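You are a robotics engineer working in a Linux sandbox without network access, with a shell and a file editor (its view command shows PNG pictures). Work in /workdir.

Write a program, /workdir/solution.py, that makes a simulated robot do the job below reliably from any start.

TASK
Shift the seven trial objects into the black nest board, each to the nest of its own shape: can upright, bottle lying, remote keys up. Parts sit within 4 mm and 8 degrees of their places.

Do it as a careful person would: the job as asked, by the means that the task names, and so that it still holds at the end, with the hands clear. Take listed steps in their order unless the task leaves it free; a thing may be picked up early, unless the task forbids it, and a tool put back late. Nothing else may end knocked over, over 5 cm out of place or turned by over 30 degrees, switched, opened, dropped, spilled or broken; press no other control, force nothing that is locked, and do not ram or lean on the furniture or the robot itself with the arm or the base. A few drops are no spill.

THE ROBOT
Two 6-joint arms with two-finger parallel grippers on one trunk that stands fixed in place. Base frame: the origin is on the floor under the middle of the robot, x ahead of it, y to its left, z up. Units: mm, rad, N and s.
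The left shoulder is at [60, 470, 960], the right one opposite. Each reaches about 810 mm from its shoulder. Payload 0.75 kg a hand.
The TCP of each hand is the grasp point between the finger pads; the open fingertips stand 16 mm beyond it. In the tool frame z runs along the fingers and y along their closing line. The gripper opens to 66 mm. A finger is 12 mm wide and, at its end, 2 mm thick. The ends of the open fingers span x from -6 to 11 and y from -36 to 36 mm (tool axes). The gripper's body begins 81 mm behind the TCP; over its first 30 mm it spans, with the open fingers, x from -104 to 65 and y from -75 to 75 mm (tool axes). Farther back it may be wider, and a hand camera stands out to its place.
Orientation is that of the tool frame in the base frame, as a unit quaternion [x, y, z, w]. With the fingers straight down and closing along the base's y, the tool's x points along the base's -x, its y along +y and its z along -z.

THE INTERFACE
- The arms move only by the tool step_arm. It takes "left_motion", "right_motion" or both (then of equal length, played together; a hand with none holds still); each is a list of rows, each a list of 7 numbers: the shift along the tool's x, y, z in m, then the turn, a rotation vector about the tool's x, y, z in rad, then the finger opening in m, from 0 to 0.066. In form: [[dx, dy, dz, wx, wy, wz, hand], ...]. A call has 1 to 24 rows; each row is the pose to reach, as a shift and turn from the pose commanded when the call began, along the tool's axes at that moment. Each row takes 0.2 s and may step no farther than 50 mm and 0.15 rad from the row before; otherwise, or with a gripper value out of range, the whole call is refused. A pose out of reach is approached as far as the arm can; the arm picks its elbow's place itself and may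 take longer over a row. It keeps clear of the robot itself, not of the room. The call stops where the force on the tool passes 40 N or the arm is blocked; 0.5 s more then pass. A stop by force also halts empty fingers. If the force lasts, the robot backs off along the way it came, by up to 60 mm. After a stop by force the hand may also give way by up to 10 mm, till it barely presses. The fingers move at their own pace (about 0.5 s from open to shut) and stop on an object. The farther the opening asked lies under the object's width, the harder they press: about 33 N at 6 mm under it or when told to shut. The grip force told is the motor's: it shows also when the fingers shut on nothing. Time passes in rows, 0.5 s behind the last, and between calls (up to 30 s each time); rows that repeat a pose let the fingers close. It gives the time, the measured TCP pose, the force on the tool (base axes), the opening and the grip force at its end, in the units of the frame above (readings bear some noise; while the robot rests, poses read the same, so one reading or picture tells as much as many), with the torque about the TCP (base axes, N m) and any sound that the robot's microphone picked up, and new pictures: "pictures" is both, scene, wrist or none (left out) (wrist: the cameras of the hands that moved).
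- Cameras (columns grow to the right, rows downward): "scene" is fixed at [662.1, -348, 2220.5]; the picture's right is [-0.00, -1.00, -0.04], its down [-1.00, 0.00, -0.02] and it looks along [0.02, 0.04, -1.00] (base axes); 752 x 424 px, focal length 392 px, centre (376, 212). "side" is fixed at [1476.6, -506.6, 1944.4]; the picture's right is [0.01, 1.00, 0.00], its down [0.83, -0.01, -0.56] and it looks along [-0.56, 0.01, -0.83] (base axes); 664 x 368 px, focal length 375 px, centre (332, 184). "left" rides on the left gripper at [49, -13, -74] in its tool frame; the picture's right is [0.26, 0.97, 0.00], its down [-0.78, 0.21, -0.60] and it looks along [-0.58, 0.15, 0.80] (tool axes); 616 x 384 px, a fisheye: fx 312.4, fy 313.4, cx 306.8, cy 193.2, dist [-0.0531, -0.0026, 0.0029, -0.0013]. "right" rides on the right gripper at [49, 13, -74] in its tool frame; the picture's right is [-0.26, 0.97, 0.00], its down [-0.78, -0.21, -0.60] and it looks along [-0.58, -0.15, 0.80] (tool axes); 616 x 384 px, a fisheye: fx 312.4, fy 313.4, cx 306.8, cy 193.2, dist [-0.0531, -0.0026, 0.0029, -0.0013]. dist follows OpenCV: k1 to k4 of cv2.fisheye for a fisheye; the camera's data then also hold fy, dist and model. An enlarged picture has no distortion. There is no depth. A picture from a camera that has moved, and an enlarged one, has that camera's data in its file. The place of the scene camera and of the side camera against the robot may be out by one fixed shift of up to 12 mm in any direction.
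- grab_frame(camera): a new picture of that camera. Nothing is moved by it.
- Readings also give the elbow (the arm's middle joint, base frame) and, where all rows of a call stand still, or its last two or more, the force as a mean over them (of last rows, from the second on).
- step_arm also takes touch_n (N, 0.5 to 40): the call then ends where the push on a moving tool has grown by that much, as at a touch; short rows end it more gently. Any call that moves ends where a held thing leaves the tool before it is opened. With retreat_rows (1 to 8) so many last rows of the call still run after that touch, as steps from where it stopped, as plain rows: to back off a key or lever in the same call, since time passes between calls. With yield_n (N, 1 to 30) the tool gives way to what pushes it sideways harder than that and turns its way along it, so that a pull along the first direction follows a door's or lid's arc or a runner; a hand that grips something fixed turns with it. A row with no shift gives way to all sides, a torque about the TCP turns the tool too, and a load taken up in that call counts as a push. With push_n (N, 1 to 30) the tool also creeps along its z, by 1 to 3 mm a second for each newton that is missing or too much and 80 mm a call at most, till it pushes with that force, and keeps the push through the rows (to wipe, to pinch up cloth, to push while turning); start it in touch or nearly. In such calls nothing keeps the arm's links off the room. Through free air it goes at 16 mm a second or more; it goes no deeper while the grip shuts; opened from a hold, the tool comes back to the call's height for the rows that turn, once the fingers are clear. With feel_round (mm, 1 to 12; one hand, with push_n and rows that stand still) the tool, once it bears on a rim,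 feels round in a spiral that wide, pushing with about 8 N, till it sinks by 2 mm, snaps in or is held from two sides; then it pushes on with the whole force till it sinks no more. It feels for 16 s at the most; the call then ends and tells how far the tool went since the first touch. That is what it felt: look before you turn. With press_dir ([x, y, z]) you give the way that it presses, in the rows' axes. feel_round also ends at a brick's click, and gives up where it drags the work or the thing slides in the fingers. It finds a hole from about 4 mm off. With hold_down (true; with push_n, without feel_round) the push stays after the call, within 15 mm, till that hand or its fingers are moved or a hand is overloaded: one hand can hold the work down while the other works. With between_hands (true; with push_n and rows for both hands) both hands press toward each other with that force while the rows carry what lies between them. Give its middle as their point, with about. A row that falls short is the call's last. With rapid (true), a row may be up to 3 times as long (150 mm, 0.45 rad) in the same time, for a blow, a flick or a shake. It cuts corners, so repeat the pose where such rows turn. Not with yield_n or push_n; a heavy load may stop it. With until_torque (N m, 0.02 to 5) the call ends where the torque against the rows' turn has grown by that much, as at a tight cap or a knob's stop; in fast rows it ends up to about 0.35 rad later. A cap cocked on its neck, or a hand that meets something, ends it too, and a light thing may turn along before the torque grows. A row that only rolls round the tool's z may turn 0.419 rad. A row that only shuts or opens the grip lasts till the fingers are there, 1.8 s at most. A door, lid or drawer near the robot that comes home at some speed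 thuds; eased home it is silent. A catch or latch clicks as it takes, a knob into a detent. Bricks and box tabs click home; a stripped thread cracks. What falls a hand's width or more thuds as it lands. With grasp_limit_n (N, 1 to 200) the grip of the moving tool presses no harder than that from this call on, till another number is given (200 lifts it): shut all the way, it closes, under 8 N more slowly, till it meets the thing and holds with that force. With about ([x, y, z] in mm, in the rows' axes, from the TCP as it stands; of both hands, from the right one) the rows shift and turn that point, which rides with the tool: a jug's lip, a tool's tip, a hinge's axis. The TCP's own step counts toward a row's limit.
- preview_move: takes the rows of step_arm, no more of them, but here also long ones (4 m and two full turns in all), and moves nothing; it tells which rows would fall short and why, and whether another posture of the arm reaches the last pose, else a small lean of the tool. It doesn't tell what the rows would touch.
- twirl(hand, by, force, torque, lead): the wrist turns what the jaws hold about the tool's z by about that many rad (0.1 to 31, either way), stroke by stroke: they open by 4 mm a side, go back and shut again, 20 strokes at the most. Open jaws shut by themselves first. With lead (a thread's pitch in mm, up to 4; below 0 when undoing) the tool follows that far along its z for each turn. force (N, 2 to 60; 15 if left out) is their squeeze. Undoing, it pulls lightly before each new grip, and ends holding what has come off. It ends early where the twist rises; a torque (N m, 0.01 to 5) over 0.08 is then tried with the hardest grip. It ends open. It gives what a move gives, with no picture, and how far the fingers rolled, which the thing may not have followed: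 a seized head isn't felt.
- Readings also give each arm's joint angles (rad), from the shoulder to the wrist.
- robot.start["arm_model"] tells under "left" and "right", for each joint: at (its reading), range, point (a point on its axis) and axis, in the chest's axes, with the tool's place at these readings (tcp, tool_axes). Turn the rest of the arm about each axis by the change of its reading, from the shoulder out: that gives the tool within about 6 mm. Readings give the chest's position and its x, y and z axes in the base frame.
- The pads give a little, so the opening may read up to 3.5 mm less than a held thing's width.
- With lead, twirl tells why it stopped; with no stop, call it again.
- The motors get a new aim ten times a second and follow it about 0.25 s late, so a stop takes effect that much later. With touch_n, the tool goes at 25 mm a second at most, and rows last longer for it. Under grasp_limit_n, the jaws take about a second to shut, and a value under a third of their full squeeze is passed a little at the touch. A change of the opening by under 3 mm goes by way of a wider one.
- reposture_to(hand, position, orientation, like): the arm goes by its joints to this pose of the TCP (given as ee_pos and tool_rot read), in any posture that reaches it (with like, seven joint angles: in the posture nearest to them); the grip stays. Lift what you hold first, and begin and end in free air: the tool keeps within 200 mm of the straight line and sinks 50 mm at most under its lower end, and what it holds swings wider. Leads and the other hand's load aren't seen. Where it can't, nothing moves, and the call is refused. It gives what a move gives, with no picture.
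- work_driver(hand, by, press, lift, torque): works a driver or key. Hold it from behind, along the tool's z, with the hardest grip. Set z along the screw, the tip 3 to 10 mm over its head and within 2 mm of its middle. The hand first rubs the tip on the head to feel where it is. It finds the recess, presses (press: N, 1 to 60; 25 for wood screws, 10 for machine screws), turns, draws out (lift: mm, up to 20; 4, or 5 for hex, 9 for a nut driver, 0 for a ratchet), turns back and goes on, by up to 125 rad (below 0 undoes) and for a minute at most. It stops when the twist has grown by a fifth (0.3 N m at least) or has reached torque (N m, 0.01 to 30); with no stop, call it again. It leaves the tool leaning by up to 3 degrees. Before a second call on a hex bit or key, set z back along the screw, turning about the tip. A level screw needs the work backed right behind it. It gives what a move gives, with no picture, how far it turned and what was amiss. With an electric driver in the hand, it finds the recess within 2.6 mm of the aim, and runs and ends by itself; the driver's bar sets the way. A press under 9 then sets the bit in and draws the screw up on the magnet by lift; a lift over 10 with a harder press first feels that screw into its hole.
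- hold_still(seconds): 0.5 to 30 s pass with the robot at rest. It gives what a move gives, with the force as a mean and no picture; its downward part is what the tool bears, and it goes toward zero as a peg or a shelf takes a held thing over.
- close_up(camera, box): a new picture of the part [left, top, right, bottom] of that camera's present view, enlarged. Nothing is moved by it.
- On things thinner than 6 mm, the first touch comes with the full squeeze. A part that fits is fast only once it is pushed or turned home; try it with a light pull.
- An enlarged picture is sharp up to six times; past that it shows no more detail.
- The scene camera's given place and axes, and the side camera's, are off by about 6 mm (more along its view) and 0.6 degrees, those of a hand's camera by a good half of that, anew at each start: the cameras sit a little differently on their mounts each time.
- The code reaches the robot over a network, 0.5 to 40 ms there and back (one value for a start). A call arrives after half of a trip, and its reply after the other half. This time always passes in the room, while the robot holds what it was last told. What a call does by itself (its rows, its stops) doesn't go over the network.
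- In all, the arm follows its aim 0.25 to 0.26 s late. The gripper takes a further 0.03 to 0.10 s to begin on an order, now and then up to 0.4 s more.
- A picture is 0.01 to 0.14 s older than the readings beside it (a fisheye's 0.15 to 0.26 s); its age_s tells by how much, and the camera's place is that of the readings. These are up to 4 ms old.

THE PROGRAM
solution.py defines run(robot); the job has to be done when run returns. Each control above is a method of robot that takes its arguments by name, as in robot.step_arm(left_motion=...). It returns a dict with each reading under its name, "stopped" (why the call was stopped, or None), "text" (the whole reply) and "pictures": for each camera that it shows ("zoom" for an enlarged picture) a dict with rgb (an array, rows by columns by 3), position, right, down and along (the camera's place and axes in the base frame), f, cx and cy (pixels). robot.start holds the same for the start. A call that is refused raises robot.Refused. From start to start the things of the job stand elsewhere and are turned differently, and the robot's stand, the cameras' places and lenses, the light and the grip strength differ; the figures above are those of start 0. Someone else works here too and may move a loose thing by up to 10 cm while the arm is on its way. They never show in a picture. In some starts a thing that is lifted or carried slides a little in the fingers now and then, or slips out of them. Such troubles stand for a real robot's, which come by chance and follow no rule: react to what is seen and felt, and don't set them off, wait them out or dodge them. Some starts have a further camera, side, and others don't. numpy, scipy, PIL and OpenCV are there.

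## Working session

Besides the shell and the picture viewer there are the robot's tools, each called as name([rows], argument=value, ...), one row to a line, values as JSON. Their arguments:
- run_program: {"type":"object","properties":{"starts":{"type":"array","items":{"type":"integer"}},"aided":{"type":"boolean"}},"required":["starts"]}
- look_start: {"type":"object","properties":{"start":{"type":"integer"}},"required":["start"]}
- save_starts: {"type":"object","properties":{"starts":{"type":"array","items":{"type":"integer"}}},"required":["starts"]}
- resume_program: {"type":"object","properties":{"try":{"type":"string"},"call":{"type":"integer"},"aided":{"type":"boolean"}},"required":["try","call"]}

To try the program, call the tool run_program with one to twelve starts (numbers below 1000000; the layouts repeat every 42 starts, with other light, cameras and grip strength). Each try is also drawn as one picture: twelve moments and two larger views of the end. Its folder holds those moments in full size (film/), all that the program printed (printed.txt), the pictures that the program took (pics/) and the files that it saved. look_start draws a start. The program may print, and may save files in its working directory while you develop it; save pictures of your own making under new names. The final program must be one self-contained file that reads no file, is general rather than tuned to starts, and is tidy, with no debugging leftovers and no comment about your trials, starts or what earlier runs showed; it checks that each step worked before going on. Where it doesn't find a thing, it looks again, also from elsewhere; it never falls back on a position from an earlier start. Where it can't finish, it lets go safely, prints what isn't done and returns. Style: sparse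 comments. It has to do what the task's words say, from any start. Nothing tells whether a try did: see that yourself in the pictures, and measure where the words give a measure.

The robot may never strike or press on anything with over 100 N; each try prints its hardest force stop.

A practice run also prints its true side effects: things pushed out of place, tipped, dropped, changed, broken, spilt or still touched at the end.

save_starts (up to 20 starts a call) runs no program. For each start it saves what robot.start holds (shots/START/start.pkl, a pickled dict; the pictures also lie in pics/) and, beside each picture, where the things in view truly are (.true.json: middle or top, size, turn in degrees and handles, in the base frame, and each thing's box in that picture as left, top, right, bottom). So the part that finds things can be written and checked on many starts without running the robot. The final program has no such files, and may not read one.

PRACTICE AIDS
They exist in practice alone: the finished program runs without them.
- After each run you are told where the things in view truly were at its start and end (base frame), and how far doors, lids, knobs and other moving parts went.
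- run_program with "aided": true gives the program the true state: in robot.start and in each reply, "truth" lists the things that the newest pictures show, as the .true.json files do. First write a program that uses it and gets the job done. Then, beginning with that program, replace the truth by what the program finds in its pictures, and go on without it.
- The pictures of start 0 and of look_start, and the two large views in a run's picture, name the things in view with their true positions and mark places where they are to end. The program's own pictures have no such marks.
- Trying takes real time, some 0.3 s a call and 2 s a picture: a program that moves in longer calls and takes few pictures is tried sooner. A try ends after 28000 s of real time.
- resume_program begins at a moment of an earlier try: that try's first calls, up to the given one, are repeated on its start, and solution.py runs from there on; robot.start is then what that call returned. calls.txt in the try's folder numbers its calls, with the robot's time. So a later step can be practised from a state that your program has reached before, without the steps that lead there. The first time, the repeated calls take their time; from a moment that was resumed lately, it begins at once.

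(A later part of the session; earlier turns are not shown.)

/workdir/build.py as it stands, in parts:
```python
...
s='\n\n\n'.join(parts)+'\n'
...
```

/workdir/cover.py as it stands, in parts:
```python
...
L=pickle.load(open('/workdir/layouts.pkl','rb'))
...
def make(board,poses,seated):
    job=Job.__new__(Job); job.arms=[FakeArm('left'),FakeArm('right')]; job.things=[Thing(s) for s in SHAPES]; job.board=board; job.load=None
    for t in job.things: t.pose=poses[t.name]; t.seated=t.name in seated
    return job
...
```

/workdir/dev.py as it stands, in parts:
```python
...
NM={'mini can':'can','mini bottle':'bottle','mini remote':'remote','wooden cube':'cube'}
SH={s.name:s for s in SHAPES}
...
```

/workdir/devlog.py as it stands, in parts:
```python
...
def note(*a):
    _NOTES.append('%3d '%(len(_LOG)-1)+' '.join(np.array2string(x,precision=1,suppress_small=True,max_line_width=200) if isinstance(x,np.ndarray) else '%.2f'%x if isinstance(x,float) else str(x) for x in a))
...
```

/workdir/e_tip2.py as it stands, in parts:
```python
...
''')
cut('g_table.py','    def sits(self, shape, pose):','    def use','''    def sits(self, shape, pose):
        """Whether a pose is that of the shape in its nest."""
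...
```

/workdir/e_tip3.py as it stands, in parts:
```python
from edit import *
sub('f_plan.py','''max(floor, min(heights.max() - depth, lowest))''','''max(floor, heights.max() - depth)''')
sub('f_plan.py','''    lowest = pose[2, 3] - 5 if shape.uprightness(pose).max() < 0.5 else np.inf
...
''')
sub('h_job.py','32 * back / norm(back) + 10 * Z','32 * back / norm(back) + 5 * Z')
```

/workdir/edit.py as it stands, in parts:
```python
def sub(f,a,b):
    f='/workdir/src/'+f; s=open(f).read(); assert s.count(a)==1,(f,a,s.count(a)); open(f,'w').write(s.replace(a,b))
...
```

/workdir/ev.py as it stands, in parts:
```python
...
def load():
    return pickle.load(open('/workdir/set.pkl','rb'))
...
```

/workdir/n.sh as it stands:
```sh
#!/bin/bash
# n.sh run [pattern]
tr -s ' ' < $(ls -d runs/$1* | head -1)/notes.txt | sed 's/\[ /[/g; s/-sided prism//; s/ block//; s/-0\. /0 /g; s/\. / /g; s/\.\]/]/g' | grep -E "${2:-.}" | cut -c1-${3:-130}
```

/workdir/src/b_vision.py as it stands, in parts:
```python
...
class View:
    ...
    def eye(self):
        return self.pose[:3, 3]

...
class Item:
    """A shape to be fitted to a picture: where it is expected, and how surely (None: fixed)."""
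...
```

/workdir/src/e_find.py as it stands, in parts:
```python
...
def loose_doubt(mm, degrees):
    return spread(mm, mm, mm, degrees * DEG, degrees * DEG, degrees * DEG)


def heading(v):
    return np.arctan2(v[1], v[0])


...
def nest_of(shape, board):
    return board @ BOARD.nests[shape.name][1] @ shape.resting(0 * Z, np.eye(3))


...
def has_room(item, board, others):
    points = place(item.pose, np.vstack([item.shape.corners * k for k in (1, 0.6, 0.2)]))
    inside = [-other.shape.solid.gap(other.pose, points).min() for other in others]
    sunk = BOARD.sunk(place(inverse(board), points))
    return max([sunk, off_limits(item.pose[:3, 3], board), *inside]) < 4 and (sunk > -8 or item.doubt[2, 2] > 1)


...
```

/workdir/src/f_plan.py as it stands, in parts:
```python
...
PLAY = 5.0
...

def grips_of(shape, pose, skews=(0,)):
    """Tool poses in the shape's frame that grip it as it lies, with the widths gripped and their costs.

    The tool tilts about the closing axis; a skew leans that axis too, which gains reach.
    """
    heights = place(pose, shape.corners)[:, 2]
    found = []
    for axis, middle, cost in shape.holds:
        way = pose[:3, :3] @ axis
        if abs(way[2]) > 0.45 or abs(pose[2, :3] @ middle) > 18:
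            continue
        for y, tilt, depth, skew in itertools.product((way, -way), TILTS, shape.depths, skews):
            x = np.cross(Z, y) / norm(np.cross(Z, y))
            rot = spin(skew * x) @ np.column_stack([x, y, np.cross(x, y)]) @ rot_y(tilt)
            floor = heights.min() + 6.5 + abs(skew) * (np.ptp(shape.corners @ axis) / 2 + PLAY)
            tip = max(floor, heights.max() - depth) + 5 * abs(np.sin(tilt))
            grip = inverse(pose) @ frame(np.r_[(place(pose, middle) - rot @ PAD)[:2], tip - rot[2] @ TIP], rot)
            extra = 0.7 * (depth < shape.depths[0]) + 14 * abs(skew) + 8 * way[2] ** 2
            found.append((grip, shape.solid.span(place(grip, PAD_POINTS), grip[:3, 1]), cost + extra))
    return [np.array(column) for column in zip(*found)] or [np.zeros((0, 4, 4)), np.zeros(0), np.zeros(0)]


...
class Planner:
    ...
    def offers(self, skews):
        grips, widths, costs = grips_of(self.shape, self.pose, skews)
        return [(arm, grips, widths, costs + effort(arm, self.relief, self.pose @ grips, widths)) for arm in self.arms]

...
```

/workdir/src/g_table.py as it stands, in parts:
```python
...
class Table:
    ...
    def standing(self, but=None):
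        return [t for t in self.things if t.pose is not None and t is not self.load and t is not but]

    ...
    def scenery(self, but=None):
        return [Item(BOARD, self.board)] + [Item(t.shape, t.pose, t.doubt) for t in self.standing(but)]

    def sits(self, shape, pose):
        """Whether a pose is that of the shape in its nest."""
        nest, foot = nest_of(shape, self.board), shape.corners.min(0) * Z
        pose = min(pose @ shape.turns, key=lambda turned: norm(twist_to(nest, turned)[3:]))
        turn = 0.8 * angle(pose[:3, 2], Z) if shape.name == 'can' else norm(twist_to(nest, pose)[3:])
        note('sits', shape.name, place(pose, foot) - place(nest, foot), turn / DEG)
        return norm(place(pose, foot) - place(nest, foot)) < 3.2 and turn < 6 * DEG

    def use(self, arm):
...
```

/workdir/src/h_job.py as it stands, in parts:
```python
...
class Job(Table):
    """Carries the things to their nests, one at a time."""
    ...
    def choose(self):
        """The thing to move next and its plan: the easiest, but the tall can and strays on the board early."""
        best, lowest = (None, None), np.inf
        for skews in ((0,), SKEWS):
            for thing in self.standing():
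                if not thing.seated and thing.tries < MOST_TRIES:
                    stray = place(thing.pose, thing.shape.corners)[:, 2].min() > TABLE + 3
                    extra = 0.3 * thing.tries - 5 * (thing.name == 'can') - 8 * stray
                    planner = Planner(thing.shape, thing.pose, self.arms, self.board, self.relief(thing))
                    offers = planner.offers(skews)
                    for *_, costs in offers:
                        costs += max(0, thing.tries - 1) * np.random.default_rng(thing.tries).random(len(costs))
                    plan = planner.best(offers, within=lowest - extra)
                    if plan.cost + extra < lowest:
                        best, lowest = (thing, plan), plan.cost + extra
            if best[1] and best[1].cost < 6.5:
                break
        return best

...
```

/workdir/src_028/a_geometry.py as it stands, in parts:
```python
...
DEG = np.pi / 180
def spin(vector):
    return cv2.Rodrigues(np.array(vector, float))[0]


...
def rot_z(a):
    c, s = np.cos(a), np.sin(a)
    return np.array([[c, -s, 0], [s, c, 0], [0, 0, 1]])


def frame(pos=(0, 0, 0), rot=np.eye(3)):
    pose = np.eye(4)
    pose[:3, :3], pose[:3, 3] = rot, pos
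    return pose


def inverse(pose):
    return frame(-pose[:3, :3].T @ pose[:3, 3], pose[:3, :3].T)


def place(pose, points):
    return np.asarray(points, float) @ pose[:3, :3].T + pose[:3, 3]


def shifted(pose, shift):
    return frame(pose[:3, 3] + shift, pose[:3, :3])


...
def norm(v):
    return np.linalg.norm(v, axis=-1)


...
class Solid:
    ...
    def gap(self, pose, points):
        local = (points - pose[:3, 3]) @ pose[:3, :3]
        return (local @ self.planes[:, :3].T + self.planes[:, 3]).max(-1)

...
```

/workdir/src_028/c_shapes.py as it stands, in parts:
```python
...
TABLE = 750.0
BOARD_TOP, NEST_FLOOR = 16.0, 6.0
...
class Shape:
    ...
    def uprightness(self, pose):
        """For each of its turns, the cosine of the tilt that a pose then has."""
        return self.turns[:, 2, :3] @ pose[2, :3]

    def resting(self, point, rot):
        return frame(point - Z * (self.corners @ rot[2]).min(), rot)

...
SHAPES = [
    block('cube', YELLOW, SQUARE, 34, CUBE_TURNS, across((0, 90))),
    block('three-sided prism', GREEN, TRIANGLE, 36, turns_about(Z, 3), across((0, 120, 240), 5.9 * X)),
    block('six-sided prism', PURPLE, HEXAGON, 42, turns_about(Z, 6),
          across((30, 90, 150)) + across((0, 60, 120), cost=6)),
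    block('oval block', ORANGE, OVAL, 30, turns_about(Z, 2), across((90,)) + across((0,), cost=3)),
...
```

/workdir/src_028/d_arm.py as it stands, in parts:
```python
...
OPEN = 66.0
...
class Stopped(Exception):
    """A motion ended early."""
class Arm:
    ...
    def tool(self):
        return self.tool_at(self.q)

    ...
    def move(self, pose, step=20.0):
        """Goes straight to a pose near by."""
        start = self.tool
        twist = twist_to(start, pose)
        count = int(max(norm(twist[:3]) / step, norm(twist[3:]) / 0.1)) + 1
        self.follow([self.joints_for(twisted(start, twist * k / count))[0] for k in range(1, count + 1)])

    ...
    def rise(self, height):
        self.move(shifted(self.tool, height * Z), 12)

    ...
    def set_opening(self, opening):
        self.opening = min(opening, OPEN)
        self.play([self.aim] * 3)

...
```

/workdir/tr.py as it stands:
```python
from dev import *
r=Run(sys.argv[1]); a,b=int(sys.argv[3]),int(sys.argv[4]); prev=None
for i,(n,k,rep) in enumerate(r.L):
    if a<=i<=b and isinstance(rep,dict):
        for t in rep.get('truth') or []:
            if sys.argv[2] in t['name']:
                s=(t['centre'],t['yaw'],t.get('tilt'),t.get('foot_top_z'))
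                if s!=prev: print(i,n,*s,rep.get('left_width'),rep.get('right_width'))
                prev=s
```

```bash
cd /workdir && for r in 030_start83 030_start82; do echo == $r; ./n.sh $r 'SABOT|PLAN|TROUBLE|found rem|missing|MISS|sits rem' 200 | tail -22; done; python3 tr.py 030_start83 remote 200 400 | uniq -f2 | tail -5;  python3 tr.py 030_start82 remote 200 420 | tail -4
```

```text
== 030_start83
276 PLAN remote right 0.68 True [0 0]
279 found remote 0.93 0.70 [50.5 -62 21.3] [-0.1 0 1 ] 6.00
279 sits remote [0.5 14.1 5.8] 6.46
279 PLAN oval left 4.41 False [12 0]
304 PLAN oval right 0.73 True [0 -0]
335 sits remote [0.8 14.2 6.1] 7.45
338 missing []
342 sits remote [0.9 14.1 5.8] 7.31
348 found remote 0.94 0.00 [48.5 -62.6 25.5] [0 0 1] 0.20
350 missing []
350 PLAN can right 0.09 True [6 3.7]
353 PLAN remote right 0.69 True [0 0]
356 sits remote [-0.1 10.7 9.9] 1.88
358 found remote 0.92 0.67 [50.7 -61.8 21.8] [-0.1 0 1 ] 6.00
358 sits remote [0.8 14.4 6.4] 6.87
363 sits remote [1 14.2 5.8] 7.15
368 found remote 0.89 0.00 [49.1 -63.5 25.5] [0 0 1] 0.20
368 missing []
368 PLAN remote right 0.63 True [0 0]
371 found remote 0.93 0.69 [50.7 -61.9 21.2] [-0.1 0 1 ] 6.00
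371 sits remote [0.7 14.2 5.8] 6.34
376 sits remote [1 14.2 5.9] 7.26
== 030_start82
 62 missing []
 62 PLAN can right 0.10 True [-6 0.1]
 87 PLAN can right 0.31 True [6 -1.3]
 93 PLAN three right 0.01 True [0 0.3]
119 PLAN six right 0.01 True [0 0.2]
143 PLAN bottle right 0.25 True [6 -0]
167 PLAN oval right 1.18 True [-12 -0.1]
182 SABOTAGE oval [15.6 158.2 90.4]
185 TROUBLE dropped on purpose
188 missing []
188 PLAN cube left 3.70 False [12 -0]
215 PLAN cube right 0.12 True [0 -0.1]
243 PLAN remote right 2.97 True [24 0.1]
248 sits remote [77 402.1 -5 ] 95.05
250 sits remote [76.9 401.8 -5.2] 95.12
257 SABOTAGE remote [94.8 -8.8 110.6]
260 TROUBLE dropped on purpose
286 missing ['remote']
286 PLAN oval right 9.52 True [-53.6 5.9]
341 missing ['remote']
374 missing ['remote']
403 missing ['remote']
263 step_arm [321.0, 20.0, 759.0] -96.0 0 [750.0, 769.0] 49.5 31.6
264 step_arm [320.0, 19.0, 783.0] -96.0 1 [773.0, 794.0] 49.5 31.6
266 step_arm [318.0, 17.0, 814.0] -96.0 1 [803.0, 824.0] 49.5 31.6
267 step_arm [434.0, -275.0, 813.0] -90.0 0 [803.0, 823.0] 49.5 31.6
268 step_arm [433.0, -282.0, 771.0] -90.0 7 [756.0, 786.0] 49.5 65.8
254 step_arm [508.0, 8.0, 783.0] 5.0 1 [773.0, 792.0] 50.8 30.4
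256 step_arm [507.0, 8.0, 854.0] 5.0 1 [844.0, 865.0] 50.8 30.4
257 step_arm [477.0, -332.0, 858.0] -73.0 4 [845.0, 872.0] 50.8 29.8
258 step_arm [490.0, -326.0, 760.0] -86.0 180 [750.0, 769.0] 50.8 66.2
```

```bash
cd /workdir && python3 - <<'E'
from edit import *
sub('f_plan.py','''def grips_of(shape, pose, skews=(0,)):
    """Tool poses in the shape's frame that grip it as it lies, with the widths gripped and their costs.
''','''def raised(shape, pose):
    return place(pose, shape.corners)[:, 2].min() > TABLE + 3


def grips_of(shape, pose, skews=(0,), ground=TABLE):
    """Tool poses in the shape's frame that grip it as it lies, with the widths gripped and their costs.
''')
sub('f_plan.py','''            floor = heights.min() + 6.5 + abs(skew) * (np.ptp(shape.corners @ axis) / 2 + PLAY)
''','''            floor = max(heights.min() + 6.5, ground + 3.5) + abs(skew) * (np.ptp(shape.corners @ axis) / 2 + PLAY)
''')
sub('f_plan.py','''        grips, widths, costs = grips_of(self.shape, self.pose, skews)
''','''        ground = TABLE + BOARD_TOP * raised(self.shape, self.pose)
        grips, widths, costs = grips_of(self.shape, self.pose, skews, ground)
''')
sub('h_job.py','''                    stray = place(thing.pose, thing.shape.corners)[:, 2].min() > TABLE + 3
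                    extra = 0.3 * thing.tries - 5 * (thing.name == 'can') - 8 * stray
''','''                    extra = 0.3 * thing.tries - 5 * (thing.name == 'can') - 8 * raised(thing.shape, thing.pose)
''')
E
cat > t12.py <<'E'
from dev import *
from f_plan import *
import inspect
E
sed -n 1,40p cover2.py
```

```text
from cover import *
def play(job):
    out=[]
    for _ in range(14):
        th,plan=job.choose()
        if th is None: break
        out.append((th.name,plan.cost,plan.to_nest)); th.seated=plan.to_nest
        th.pose=plan.goal if th.shape.uprightness(plan.goal).max()>0.99 else th.shape.resting(plan.goal[:3,3]*[1,1,0]+TABLE*Z,np.eye(3))
    return out,[t.name for t in job.things if not t.seated]
if sys.argv[1]=='all':
    for k in sorted(L)[int(sys.argv[2])::2]:
        board,P=L[k]; out,left=play(make(board,dict(P),set()))
        print('%d:%d/%.1f%s'%(k,len(out),max(o[1] for o in out),left or ''),end=' ',flush=True)
else:
    rng=np.random.default_rng(int(sys.argv[2])); sh=SH['can']; n=0
    while n<int(sys.argv[3]):
        k=rng.choice(list(L)); board,P=L[k]; P=dict(P); job=make(board,P,set()); can=job.things[-1]; relief=job.relief(can)
        p=P['can'][:3,3]+rng.uniform(0,0.5)*(nest_of(sh,board)-P['can'])[:3,3]+rng.normal(0,25,3); a=rng.uniform(0,6.3); rot=rot_z(a)@sh.rests[-1]
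        body=np.array([(x,y,z) for z in np.arange(-43,44,4) for x,y in ring(24,23.5)])
        def hit(q): pts=place(sh.resting(np.r_[q[:2],TABLE],rot),body); return relief.under(relief.tight,pts).max()>0
        if hit(p): continue
        for _ in range(100):
            if hit(p+rot_z(a)@Y): break
            p=p+rot_z(a)@Y
        else: continue
        if beyond(TABLE_EDGES,place(inverse(board),p)[None,:2])[0]>-10: continue
        can.pose=sh.resting(np.r_[p[:2],TABLE],rot); n+=1; q=place(inverse(board),p)[:2].round().astype(int).tolist()
        out,left=play(job); print('%.0f'%max(o[1] for o in out) if not left else (int(k),q,round(a/DEG),left),end=' ',flush=True)
```

```bash
cd /workdir && sed -n 1,14p cover.py && cat > cover3.py <<'E'
from cover import *
import collections
rng=np.random.default_rng(int(sys.argv[1])); n=0; stat=collections.Counter()
while n<int(sys.argv[2]):
    k=rng.choice(list(L)); board,P=L[k]; sh=SHAPES[rng.integers(7)]
    seated={s.name for s in SHAPES if s is not sh and (s.name=='can' or rng.random()<0.5)}
    job=make(board,dict(P),seated); th=[t for t in job.things if t.shape is sh][0]
    nest=nest_of(sh,frame()); mode=rng.choice(['level','lying','tilted'],p=[.35,.25,.4])
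    if mode=='tilted':
        a=rng.uniform(0,6.3); way=rot_z(a)@X; t=rng.uniform(4,10 if sh.name in('remote','bottle') else 22)*DEG
        if sh.name in('remote','bottle') and rng.random()<0.7: way=Y*rng.choice([-1,1])
        p=frame(nest[:3,3]+way*rng.uniform(2,9),spin(-np.cross(Z,way)*t)@rot_z(rng.normal(0,0.1))@nest[:3,:3])
        p=shifted(p,(6-place(p,sh.corners)[:,2].min()+rng.uniform(0,3))*Z)
    else:
        rot=rot_z(rng.uniform(0,6.3) if mode=='lying' or rng.random()<.5 else rng.normal(0,.3))@nest[:3,:3]@(sh.rests[-1] if mode=='lying' else np.eye(3))
        c=nest[:3,3]+rng.normal(0,35,3); c[2]=16
        if abs(c[0])>85 or abs(c[1])>150: continue
        p=sh.resting(c,rot)
    th.pose=board@p
    if not has_room(Item(sh,th.pose,loose_doubt(3,3)),board,job.scenery(th)[1:]) and mode!='tilted': continue
    if any(o.shape.solid.gap(o.pose,place(th.pose,np.vstack([sh.corners*f for f in(1,.6,.2)]))).min()<0 for o in job.standing(th)): continue
    n+=1; out=[]
    for _ in range(16):
        t,plan=job.choose()
        if t is None: break
        out.append((t.name[:3],round(plan.cost,1))); t.seated=plan.to_nest
        t.pose=plan.goal if t.shape.uprightness(plan.goal).max()>0.99 else t.shape.resting(plan.goal[:3,3]*[1,1,0]+TABLE*Z,np.eye(3))
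        if th.seated: break
    stat[mode,th.seated]+=1
    if not th.seated or max(o[1] for o in out)>14: print(int(k),sh.name,mode,p[:3,3].round(),p[2,:3],round(heading(p[:3,0] if mode!='lying' else p[:3,2])/DEG),sorted(s[:3] for s in seated),'OK' if th.seated else 'FAIL',[(a,float(b)) for a,b in out][:4],flush=True)
print(stat)
E
(timeout 560 python3 cover3.py 1 60 > /tmp/c1.txt & timeout 560 python3 cover3.py 2 60 > /tmp/c2.txt; wait); cat /tmp/c1.txt /tmp/c2.txt | sed 's/np.str_//g'
```

```text
from dev import *
from h_job import *
import sys,time
L=pickle.load(open('/workdir/layouts.pkl','rb'))
class FakeArm(Arm):
    def __init__(s,name):
        s.name=name; s.side=1 if name=='left' else -1; s.shoulder=np.array([60,470*s.side,960.0]); s.error=np.zeros(15)
def make(board,poses,seated):
    job=Job.__new__(Job); job.arms=[FakeArm('left'),FakeArm('right')]; job.things=[Thing(s) for s in SHAPES]; job.board=board; job.load=None
    for t in job.things: t.pose=poses[t.name]; t.seated=t.name in seated
    return job
def sample(rng,name,mode):
    while True:
        k=rng.choice(list(L)); board,poses=L[k]; sh=SH[name]; a=poses[name][:3,3]; b=nest_of(sh,board)[:3,3]
38 three-sided prism lying [-24.  -7.  28.] [-0.5   0.87 -0.  ] -8 ['bot', 'can', 'ova'] OK [('six', 1.7), ('cub', 8.7), ('cub', 4.8), ('thr', 17.9)]
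38 three-sided prism lying [-20.  19.  28.] [-0.5   0.87 -0.  ] 165 ['bot', 'can', 'ova', 'rem'] OK [('six', 1.7), ('cub', 8.7), ('cub', 4.8), ('thr', 18.3)]
Counter({(('tilted'), True): 25, (('level'), True): 19, (('lying'), True): 16})
Counter({(('tilted'), True): 34, (('lying'), True): 14, (('level'), True): 12})
```

```bash
cd /workdir && sed -i 's/job=make(board,dict(P),seated)/job=make(board,{m:nest_of(SH[m],board) if m in seated else q for m,q in P.items()},seated)/' cover3.py && (timeout 570 python3 cover3.py 1 90 > /tmp/c1.txt & timeout 570 python3 cover3.py 2 90 > /tmp/c2.txt; wait); cat /tmp/c1.txt /tmp/c2.txt | sed 's/np.str_//g'
```

```text
Counter({(('tilted'), True): 45, (('level'), True): 23, (('lying'), True): 22})
Counter({(('tilted'), True): 59, (('level'), True): 16, (('lying'), True): 15})
```

```bash
cd /workdir && awk '$1>=22 && $1<=42' runs/028_start70/notes.txt | cut -c1-170; echo; for d in runs/028_* runs/019_* runs/030_*; do echo -n "$(basename $d): "; grep PLAN $d/notes.txt | awk '{printf "%s:%s ", $3, $5}'; echo; done | cut -c1-260
```

```text
 23 held can 228 0.80 [ 0.1  0.1  0.  -0.1  0.1  0.1] 48.60
 23 located right False [ 0.4 -0.7  0.6 -0.2 -0.1  0.2] boa 283/0.98
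 24 aim 17.00 [-0.7 -0.2 -0.8  0.  -0.1  0.1]
 25 held can 222 0.84 [ 0.1  0.1 -0.1 -0.1  0.1  0. ] 48.60
 25 located right False [-0.4  0.3  0.1 -0.  -0.1  0. ] boa 266/1.00
 26 aim 13.00 [-1.  -1.   0.6  0.1  0.2 -0.1]
 27 down 5 [-0.6  0.9 -0.6 -0.1  0.1  0.1]
 28 down 0.50 [ 0.7 -0.6 -0.3 -0.2  0.   0.5]
 29 held can 217 0.85 [ 0.2  0.  -0.1 -0.1  0.2  0.1] 48.60
 29 located right False [ 0.1 -0.1 -0.1 -0.  -0.1 -0.1] boa 241/1.00
 29 bottom [ 0.6 -0.9  0.2 -0.2  0.2  0.4] 0.00
 29 sits can [ 0.5 -1.1  0. ] 0.18
 32 located right False [-0.4 -0.2 -0.3 -0.   0.  -0.1] boa 363/0.98 can 226/0.77
 32 sits can [-2.2 -2.8 -0.2] 1.50
 33 PLAN can right 0.01 True [0.  0.3]
 36 located right False [-0.  -0.3  0.  -0.  -0.  -0.1] boa 278/1.00 can 196/0.71
 36 sits can [-1.8 -2.9 -0.2] 1.45
 38 located right False [ 0.5  0.6  0.5  0.  -0.1  0. ] boa 261/0.99 can 210/0.80
 38 sits can [-2.1 -3.  -0.1] 1.46
 40 grasp [ 0.5 -0.5  0.9 -0.  -0.1 -0.1]
 41 width 48.70 49.20
 42 TROUBLE stopped in row 10 (right hand): the held thing left the tool; the commanded pose is now the measured one

028_start47: can:0.85 six-sided:right can:0.40 can:0.01 can:0.03 three-sided:right cube:1.67 bottle:3.17 bottle:0.13 remote:4.71 remote:0.59 oval:left oval:right 
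028_start63: can:0.37 can:0.01 cube:0.75 three-sided:right six-sided:left bottle:3.28 bottle:0.13 oval:left remote:3.68 remote:0.64 remote:0.67 
028_start65: can:0.00 can:0.09 can:0.09 can:0.03 cube:0.10 oval:right three-sided:right six-sided:right bottle:3.07 bottle:0.03 remote:3.65 remote:0.55 remote:0.65 can:0.12 can:0.32 remote:6.59 remote:1.04 remote:1.37 
028_start66: can:0.00 can:0.00 three-sided:right six-sided:right cube:0.31 bottle:3.06 bottle:0.03 remote:3.58 remote:0.57 oval:left oval:right can:0.00 
028_start67: can:0.00 three-sided:right cube:0.22 six-sided:right oval:right bottle:3.06 bottle:0.02 remote:3.80 remote:0.59 
028_start68: can:2.15 six-sided:right three-sided:right oval:left cube:1.98 bottle:3.23 bottle:0.20 remote:3.61 remote:0.58 remote:0.66 
028_start69: can:0.00 three-sided:right three-sided:right six-sided:right cube:0.23 bottle:1.40 oval:right remote:4.88 remote:0.60 remote:0.98 
028_start70: can:0.37 can:0.01 six-sided:right three-sided:right cube:1.47 bottle:3.15 bottle:0.12 oval:left oval:right remote:4.91 remote:0.92 can:9.79 can:6.14 can:5.91 three-sided:right can:5.92 can:5.34 can:4.98 three-sided:right three-sided:right 
019_start100: can:0.09 six-sided:right cube:0.23 three-sided:right oval:right bottle:3.09 bottle:0.07 remote:4.80 remote:0.60 
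019_start101: can:0.83 six-sided:right cube:0.67 oval:right bottle:2.22 three-sided:left remote:3.64 remote:0.59 remote:0.98 remote:1.45 remote:1.38 
019_start102: can:0.11 six-sided:right cube:0.25 three-sided:right bottle:3.07 bottle:0.04 remote:5.76 remote:0.61 oval:right 
019_start103: can:0.19 six-sided:right three-sided:right cube:0.24 bottle:3.05 bottle:0.03 oval:right remote:4.23 remote:0.56 
019_start90: can:0.21 three-sided:right six-sided:right cube:0.52 bottle:3.05 bottle:0.03 remote:3.62 remote:0.56 oval:left oval:right 
019_start92: can:0.88 three-sided:right six-sided:right oval:right cube:1.82 bottle:3.16 bottle:0.04 remote:4.44 remote:0.63 remote:0.76 
019_start93: can:0.00 six-sided:right cube:0.10 bottle:0.45 three-sided:left three-sided:right oval:right remote:6.73 remote:0.63 remote:0.78 
019_start94: can:0.02 six-sided:left cube:1.80 three-sided:right bottle:2.98 oval:right remote:3.61 remote:0.59 
019_start95: can:2.05 cube:0.71 oval:left six-sided:left three-sided:left three-sided:right bottle:2.73 remote:3.65 remote:0.59 
019_start96: can:0.00 six-sided:right cube:0.10 three-sided:right bottle:3.06 bottle:0.03 oval:right oval:right remote:3.87 remote:0.55 remote:0.94 
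019_start98: can:0.07 six-sided:right three-sided:right oval:right cube:0.90 bottle:1.35 remote:3.98 
019_start99: can:0.48 can:0.82 oval:right six-sided:right three-sided:right bottle:3.88 bottle:0.74 cube:4.19 cube:0.25 remote:4.25 remote:0.96 
030_start72: can:0.00 can:7.02 three-sided:right six-sided:right cube:0.22 cube:0.11 three-sided:right bottle:0.85 oval:right remote:4.27 oval:right oval:right oval:right 
030_start73: can:0.48 can:7.11 six-sided:right cube:0.61 three-sided:right oval:left three-sided:left three-sided:left three-sided:right bottle:3.20 bottle:0.14 remote:3.62 remote:2.08 remote:1.27 remote:0.65 
030_start75: can:0.33 can:5.09 six-sided:right six-sided:right six-sided:right cube:0.31 three-sided:right oval:right remote:3.70 remote:3.94 remote:0.66 remote:0.61 oval:right oval:right bottle:3.06 bottle:0.04 
030_start77: can:0.10 can:0.00 six-sided:right cube:0.36 cube:0.15 three-sided:right bottle:3.07 bottle:0.03 remote:3.62 remote:0.59 remote:0.65 oval:left oval:right 
030_start79: can:0.92 can:0.83 six-sided:right six-sided:right three-sided:right three-sided:right bottle:2.46 bottle:3.32 bottle:0.21 remote:3.67 remote:0.57 oval:left cube:25.20 can:16.19 can:0.84 can:0.17 
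030_start81: can:0.00 can:0.82 can:8.16 six-sided:right three-sided:right three-sided:right can:10.03 three-sided:right cube:1.66 cube:0.21 three-sided:right remote:4.21 remote:0.58 remote:0.65 oval:left oval:right can:11.08 bottle:3.05 bottle:0.03 
030_start82: can:0.00 can:10.85 can:10.98 can:0.10 can:0.31 three-sided:right six-sided:right bottle:0.25 oval:right cube:3.70 cube:0.12 remote:2.97 oval:right 
030_start83: can:0.43 can:0.00 six-sided:right cube:1.61 cube:0.10 bottle:3.07 bottle:0.03 three-sided:left three-sided:right remote:3.58 remote:0.57 remote:0.68 oval:left oval:right can:0.09 remote:0.69 remote:0.63 
```

```bash
cd /workdir && cat > t_sits.py <<'E'
from dev import *
import re,collections
rows=[]
for d in sorted(glob.glob('runs/02[7-9]_*')+glob.glob('runs/03*_*')+glob.glob('runs/019_*')):
    try: L=pickle.load(open(d+'/log.pkl','rb'))
    except Exception: continue
    T={}; B=None; at={}
    for i,(n,k,rep) in enumerate(L):
        if isinstance(rep,dict):
            for t in rep.get('truth') or []:
                if t['name']!='can': T[NM.get(t['name'],t['name'])]=t
        if B is None and 'peg board' in T: B=np.r_[np.array(T['peg board']['centre'][:2])+[-163.5,-40],750]
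        at[i]=dict(T)
    if B is None: continue
    prev=''
    for line in open(d+'/notes.txt'):
        m=re.match(r'\s*(\d+) sits (.*) \[(.*)\] (\S+)',line)
        if m and 'bottom' not in prev:
            i,name,v,t=int(m[1]),m[2],np.array(m[3].split(),float),float(m[4])
            if name in at[i] and norm(v)<20:
                c=np.array(at[i][name]['centre'])-B-nest_of(SH[name],frame())[:3,3]
                rows.append((d[5:],i,name,v,t,c,abs(c[2])<1.3 and norm(c)<9))
        prev=line
pickle.dump(rows,open('sits.pkl','wb'))
for name in SH:
    R=[r for r in rows if r[2]==name and r[6]]
    lat=np.array([norm(r[3][:2]) for r in R]); z=np.array([r[3][2] for r in R]); t=np.array([r[4] for r in R])
    print(name,len(R),'lat',np.percentile(lat,[50,90,99,100]),'z',np.percentile(z,[0,2,50,98,100]),'t',np.percentile(t,[50,98,100]),'rejected',sum((np.hypot(lat,z)>3.2)|(t>6)))
for r in rows:
    if r[6] and (norm(r[3])>3.2 or r[4]>6): print('seated but',*r[:6])
for r in rows:
    if not r[6] and norm(r[3])<13: print('NOT seated',*r[:6])
E
python3 t_sits.py
```

```text
cube 80 lat [0.9  1.42 2.06 2.06] z [-0.8  -0.7  -0.1   0.44  0.5 ] t [0.51 1.54 2.19] rejected 0
three-sided prism 81 lat [1.   1.64 2.22 2.71] z [-1.4  -0.92 -0.4   4.78  5.  ] t [0.57 6.32 9.46] rejected 3
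six-sided prism 80 lat [0.94 1.4  1.88 2.16] z [-0.6 -0.6 -0.3  0.   0.2] t [0.49 1.35 4.96] rejected 0
oval block 80 lat [0.71 1.08 1.51 1.63] z [-0.6  -0.54 -0.2   0.2   0.2 ] t [0.6  2.5  2.73] rejected 0
remote 70 lat [0.66 1.36 1.56 1.63] z [-0.2  -0.2   0.2   0.86  1.  ] t [0.71 1.34 1.42] rejected 0
bottle 80 lat [0.98 1.56 1.97 2.15] z [0.   0.1  0.55 1.   1.1 ] t [0.6  1.01 1.06] rejected 0
can 95 lat [1.98 3.54 4.57 4.69] z [-1.   -0.62  0.    0.91  1.8 ] t [0.54 2.98 3.33] rejected 25
seated but 027_start111 35 can [-3.3 -0.6 -0.1] 1.91 [0.5 0.  0. ]
seated but 028_start47 64 can [-3.9 -1.2  0.1] 2.04 [0.5 0.  0. ]
seated but 028_start47 68 can [-4.4 -1.2 -0. ] 2.59 [0.5 0.  0. ]
seated but 028_start47 70 can [-4.6 -0.9 -0.1] 2.47 [0.5 0.  0. ]
seated but 028_start47 87 can [-3.2  0.  -0.1] 2.51 [1.5 1.  0. ]
seated but 028_start47 91 can [-3.4  0.2 -0.2] 2.87 [1.5 1.  0. ]
seated but 028_start47 93 can [-3.5  0.1 -0.2] 2.75 [1.5 1.  0. ]
seated but 028_start63 33 can [-3.1 -2.2 -0.1] 2.05 [ 0.5 -1.   0. ]
seated but 028_start63 37 can [-2.5 -2.3 -0.2] 1.94 [ 0.5 -1.   0. ]
seated but 028_start65 50 can [-3.3  0.3  0.2] 2.65 [1.5 2.  0. ]
seated but 028_start65 55 can [-3.4 -0.2 -0. ] 3.11 [1.5 2.  0. ]
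seated but 028_start65 57 can [-3.6 -0.5 -0. ] 2.96 [1.5 2.  0. ]
seated but 028_start65 291 can [-3.5  2.  -0. ] 2.67 [1.5 1.  0. ]
seated but 028_start65 293 can [-3.6  1.5 -0.1] 2.69 [1.5 1.  0. ]
seated but 028_start65 310 can [-3.5 -0.3  0.2] 2.47 [1.5 1.  0. ]
seated but 028_start65 315 can [-3.2 -0.2 -0.1] 2.22 [1.5 1.  0. ]
seated but 028_start66 274 can [2.3 2.3 0.1] 0.36 [2.5 2.  0. ]
seated but 028_start66 276 can [2.4 2.3 0.1] 0.4 [2.5 2.  0. ]
seated but 028_start70 32 can [-2.2 -2.8 -0.2] 1.5 [ 0.5 -2.   0. ]
seated but 028_start70 36 can [-1.8 -2.9 -0.2] 1.45 [ 0.5 -2.   0. ]
seated but 028_start70 38 can [-2.1 -3.  -0.1] 1.46 [ 0.5 -2.   0. ]
seated but 028_start70 360 three-sided prism [-0.2  1.8  4.9] 7.8 [-2.6 -5.   0. ]
seated but 028_start70 401 three-sided prism [-0.3  0.7  4.7] 5.33 [-2.6 -5.   0. ]
seated but 028_start70 428 three-sided prism [0.2 2.7 5. ] 9.46 [-2.6 -5.   0. ]
seated but 030_start79 361 can [-3.3 -1.9  0.2] 2.52 [ 1.5 -1.   0. ]
seated but 030_start79 365 can [-2.9 -1.6  0.2] 2.49 [ 1.5 -1.   0. ]
seated but 030_start82 86 can [-3.3 -0.9 -0.1] 1.98 [0.5 0.  0. ]
seated but 030_start82 91 can [-3.3 -0.9 -0.3] 1.97 [0.5 0.  0. ]
```

```bash
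cd /workdir && python3 - <<'E'
from edit import *
sub('g_table.py','''        """Whether a pose is that of the shape in its nest."""
''','''        """Whether a pose is that of the shape in its nest; what is level and down on the floor cannot be far aside."""
''')
sub('g_table.py','''        return norm(place(pose, foot) - place(nest, foot)) < 3.2 and turn < 6 * DEG
''','''        off = place(pose, foot) - place(nest, foot)
        return norm(off[:2]) < 5.5 and abs(off[2]) < 2.5 and turn < 6 * DEG
''')
E
cat > x_drop4.py <<'E'
_DROPPED=None; _old_watch=Job.watch_load
def _watch_load(job):
    global _DROPPED
    arm=job.arm
    if _DROPPED is None:
        rng=np.random.default_rng(int(abs(job.board[:2,3]).sum()*1e3))
        _DROPPED=set(rng.permutation([s.name for s in SHAPES])[:2])
    nest=nest_of(job.load.shape,job.board)
    if job.load.name not in _DROPPED and norm((arm.tool@job.held.pose-nest)[:2,3])<10:
        _DROPPED.add(job.load.name)
        rng=np.random.default_rng(int(abs(arm.q).sum()*1e4)); a=rng.uniform(0,6.3)
        arm.rise(rng.uniform(10,35))
        arm.move(shifted(arm.tool,rot_z(a)@X*rng.uniform(4,18)))
        note('SABOTAGE',job.load.name,place(inverse(job.board),(arm.tool@job.held.pose)[:3,3]))
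        arm.set_opening(min(OPEN,arm.width+14)); arm.rise(60); arm.set_opening(0)
        raise Stopped('dropped on purpose')
    return _old_watch(job)
Job.watch_load=_watch_load
E
python3 build.py x_drop4.py
```

```text
1778 lines
```

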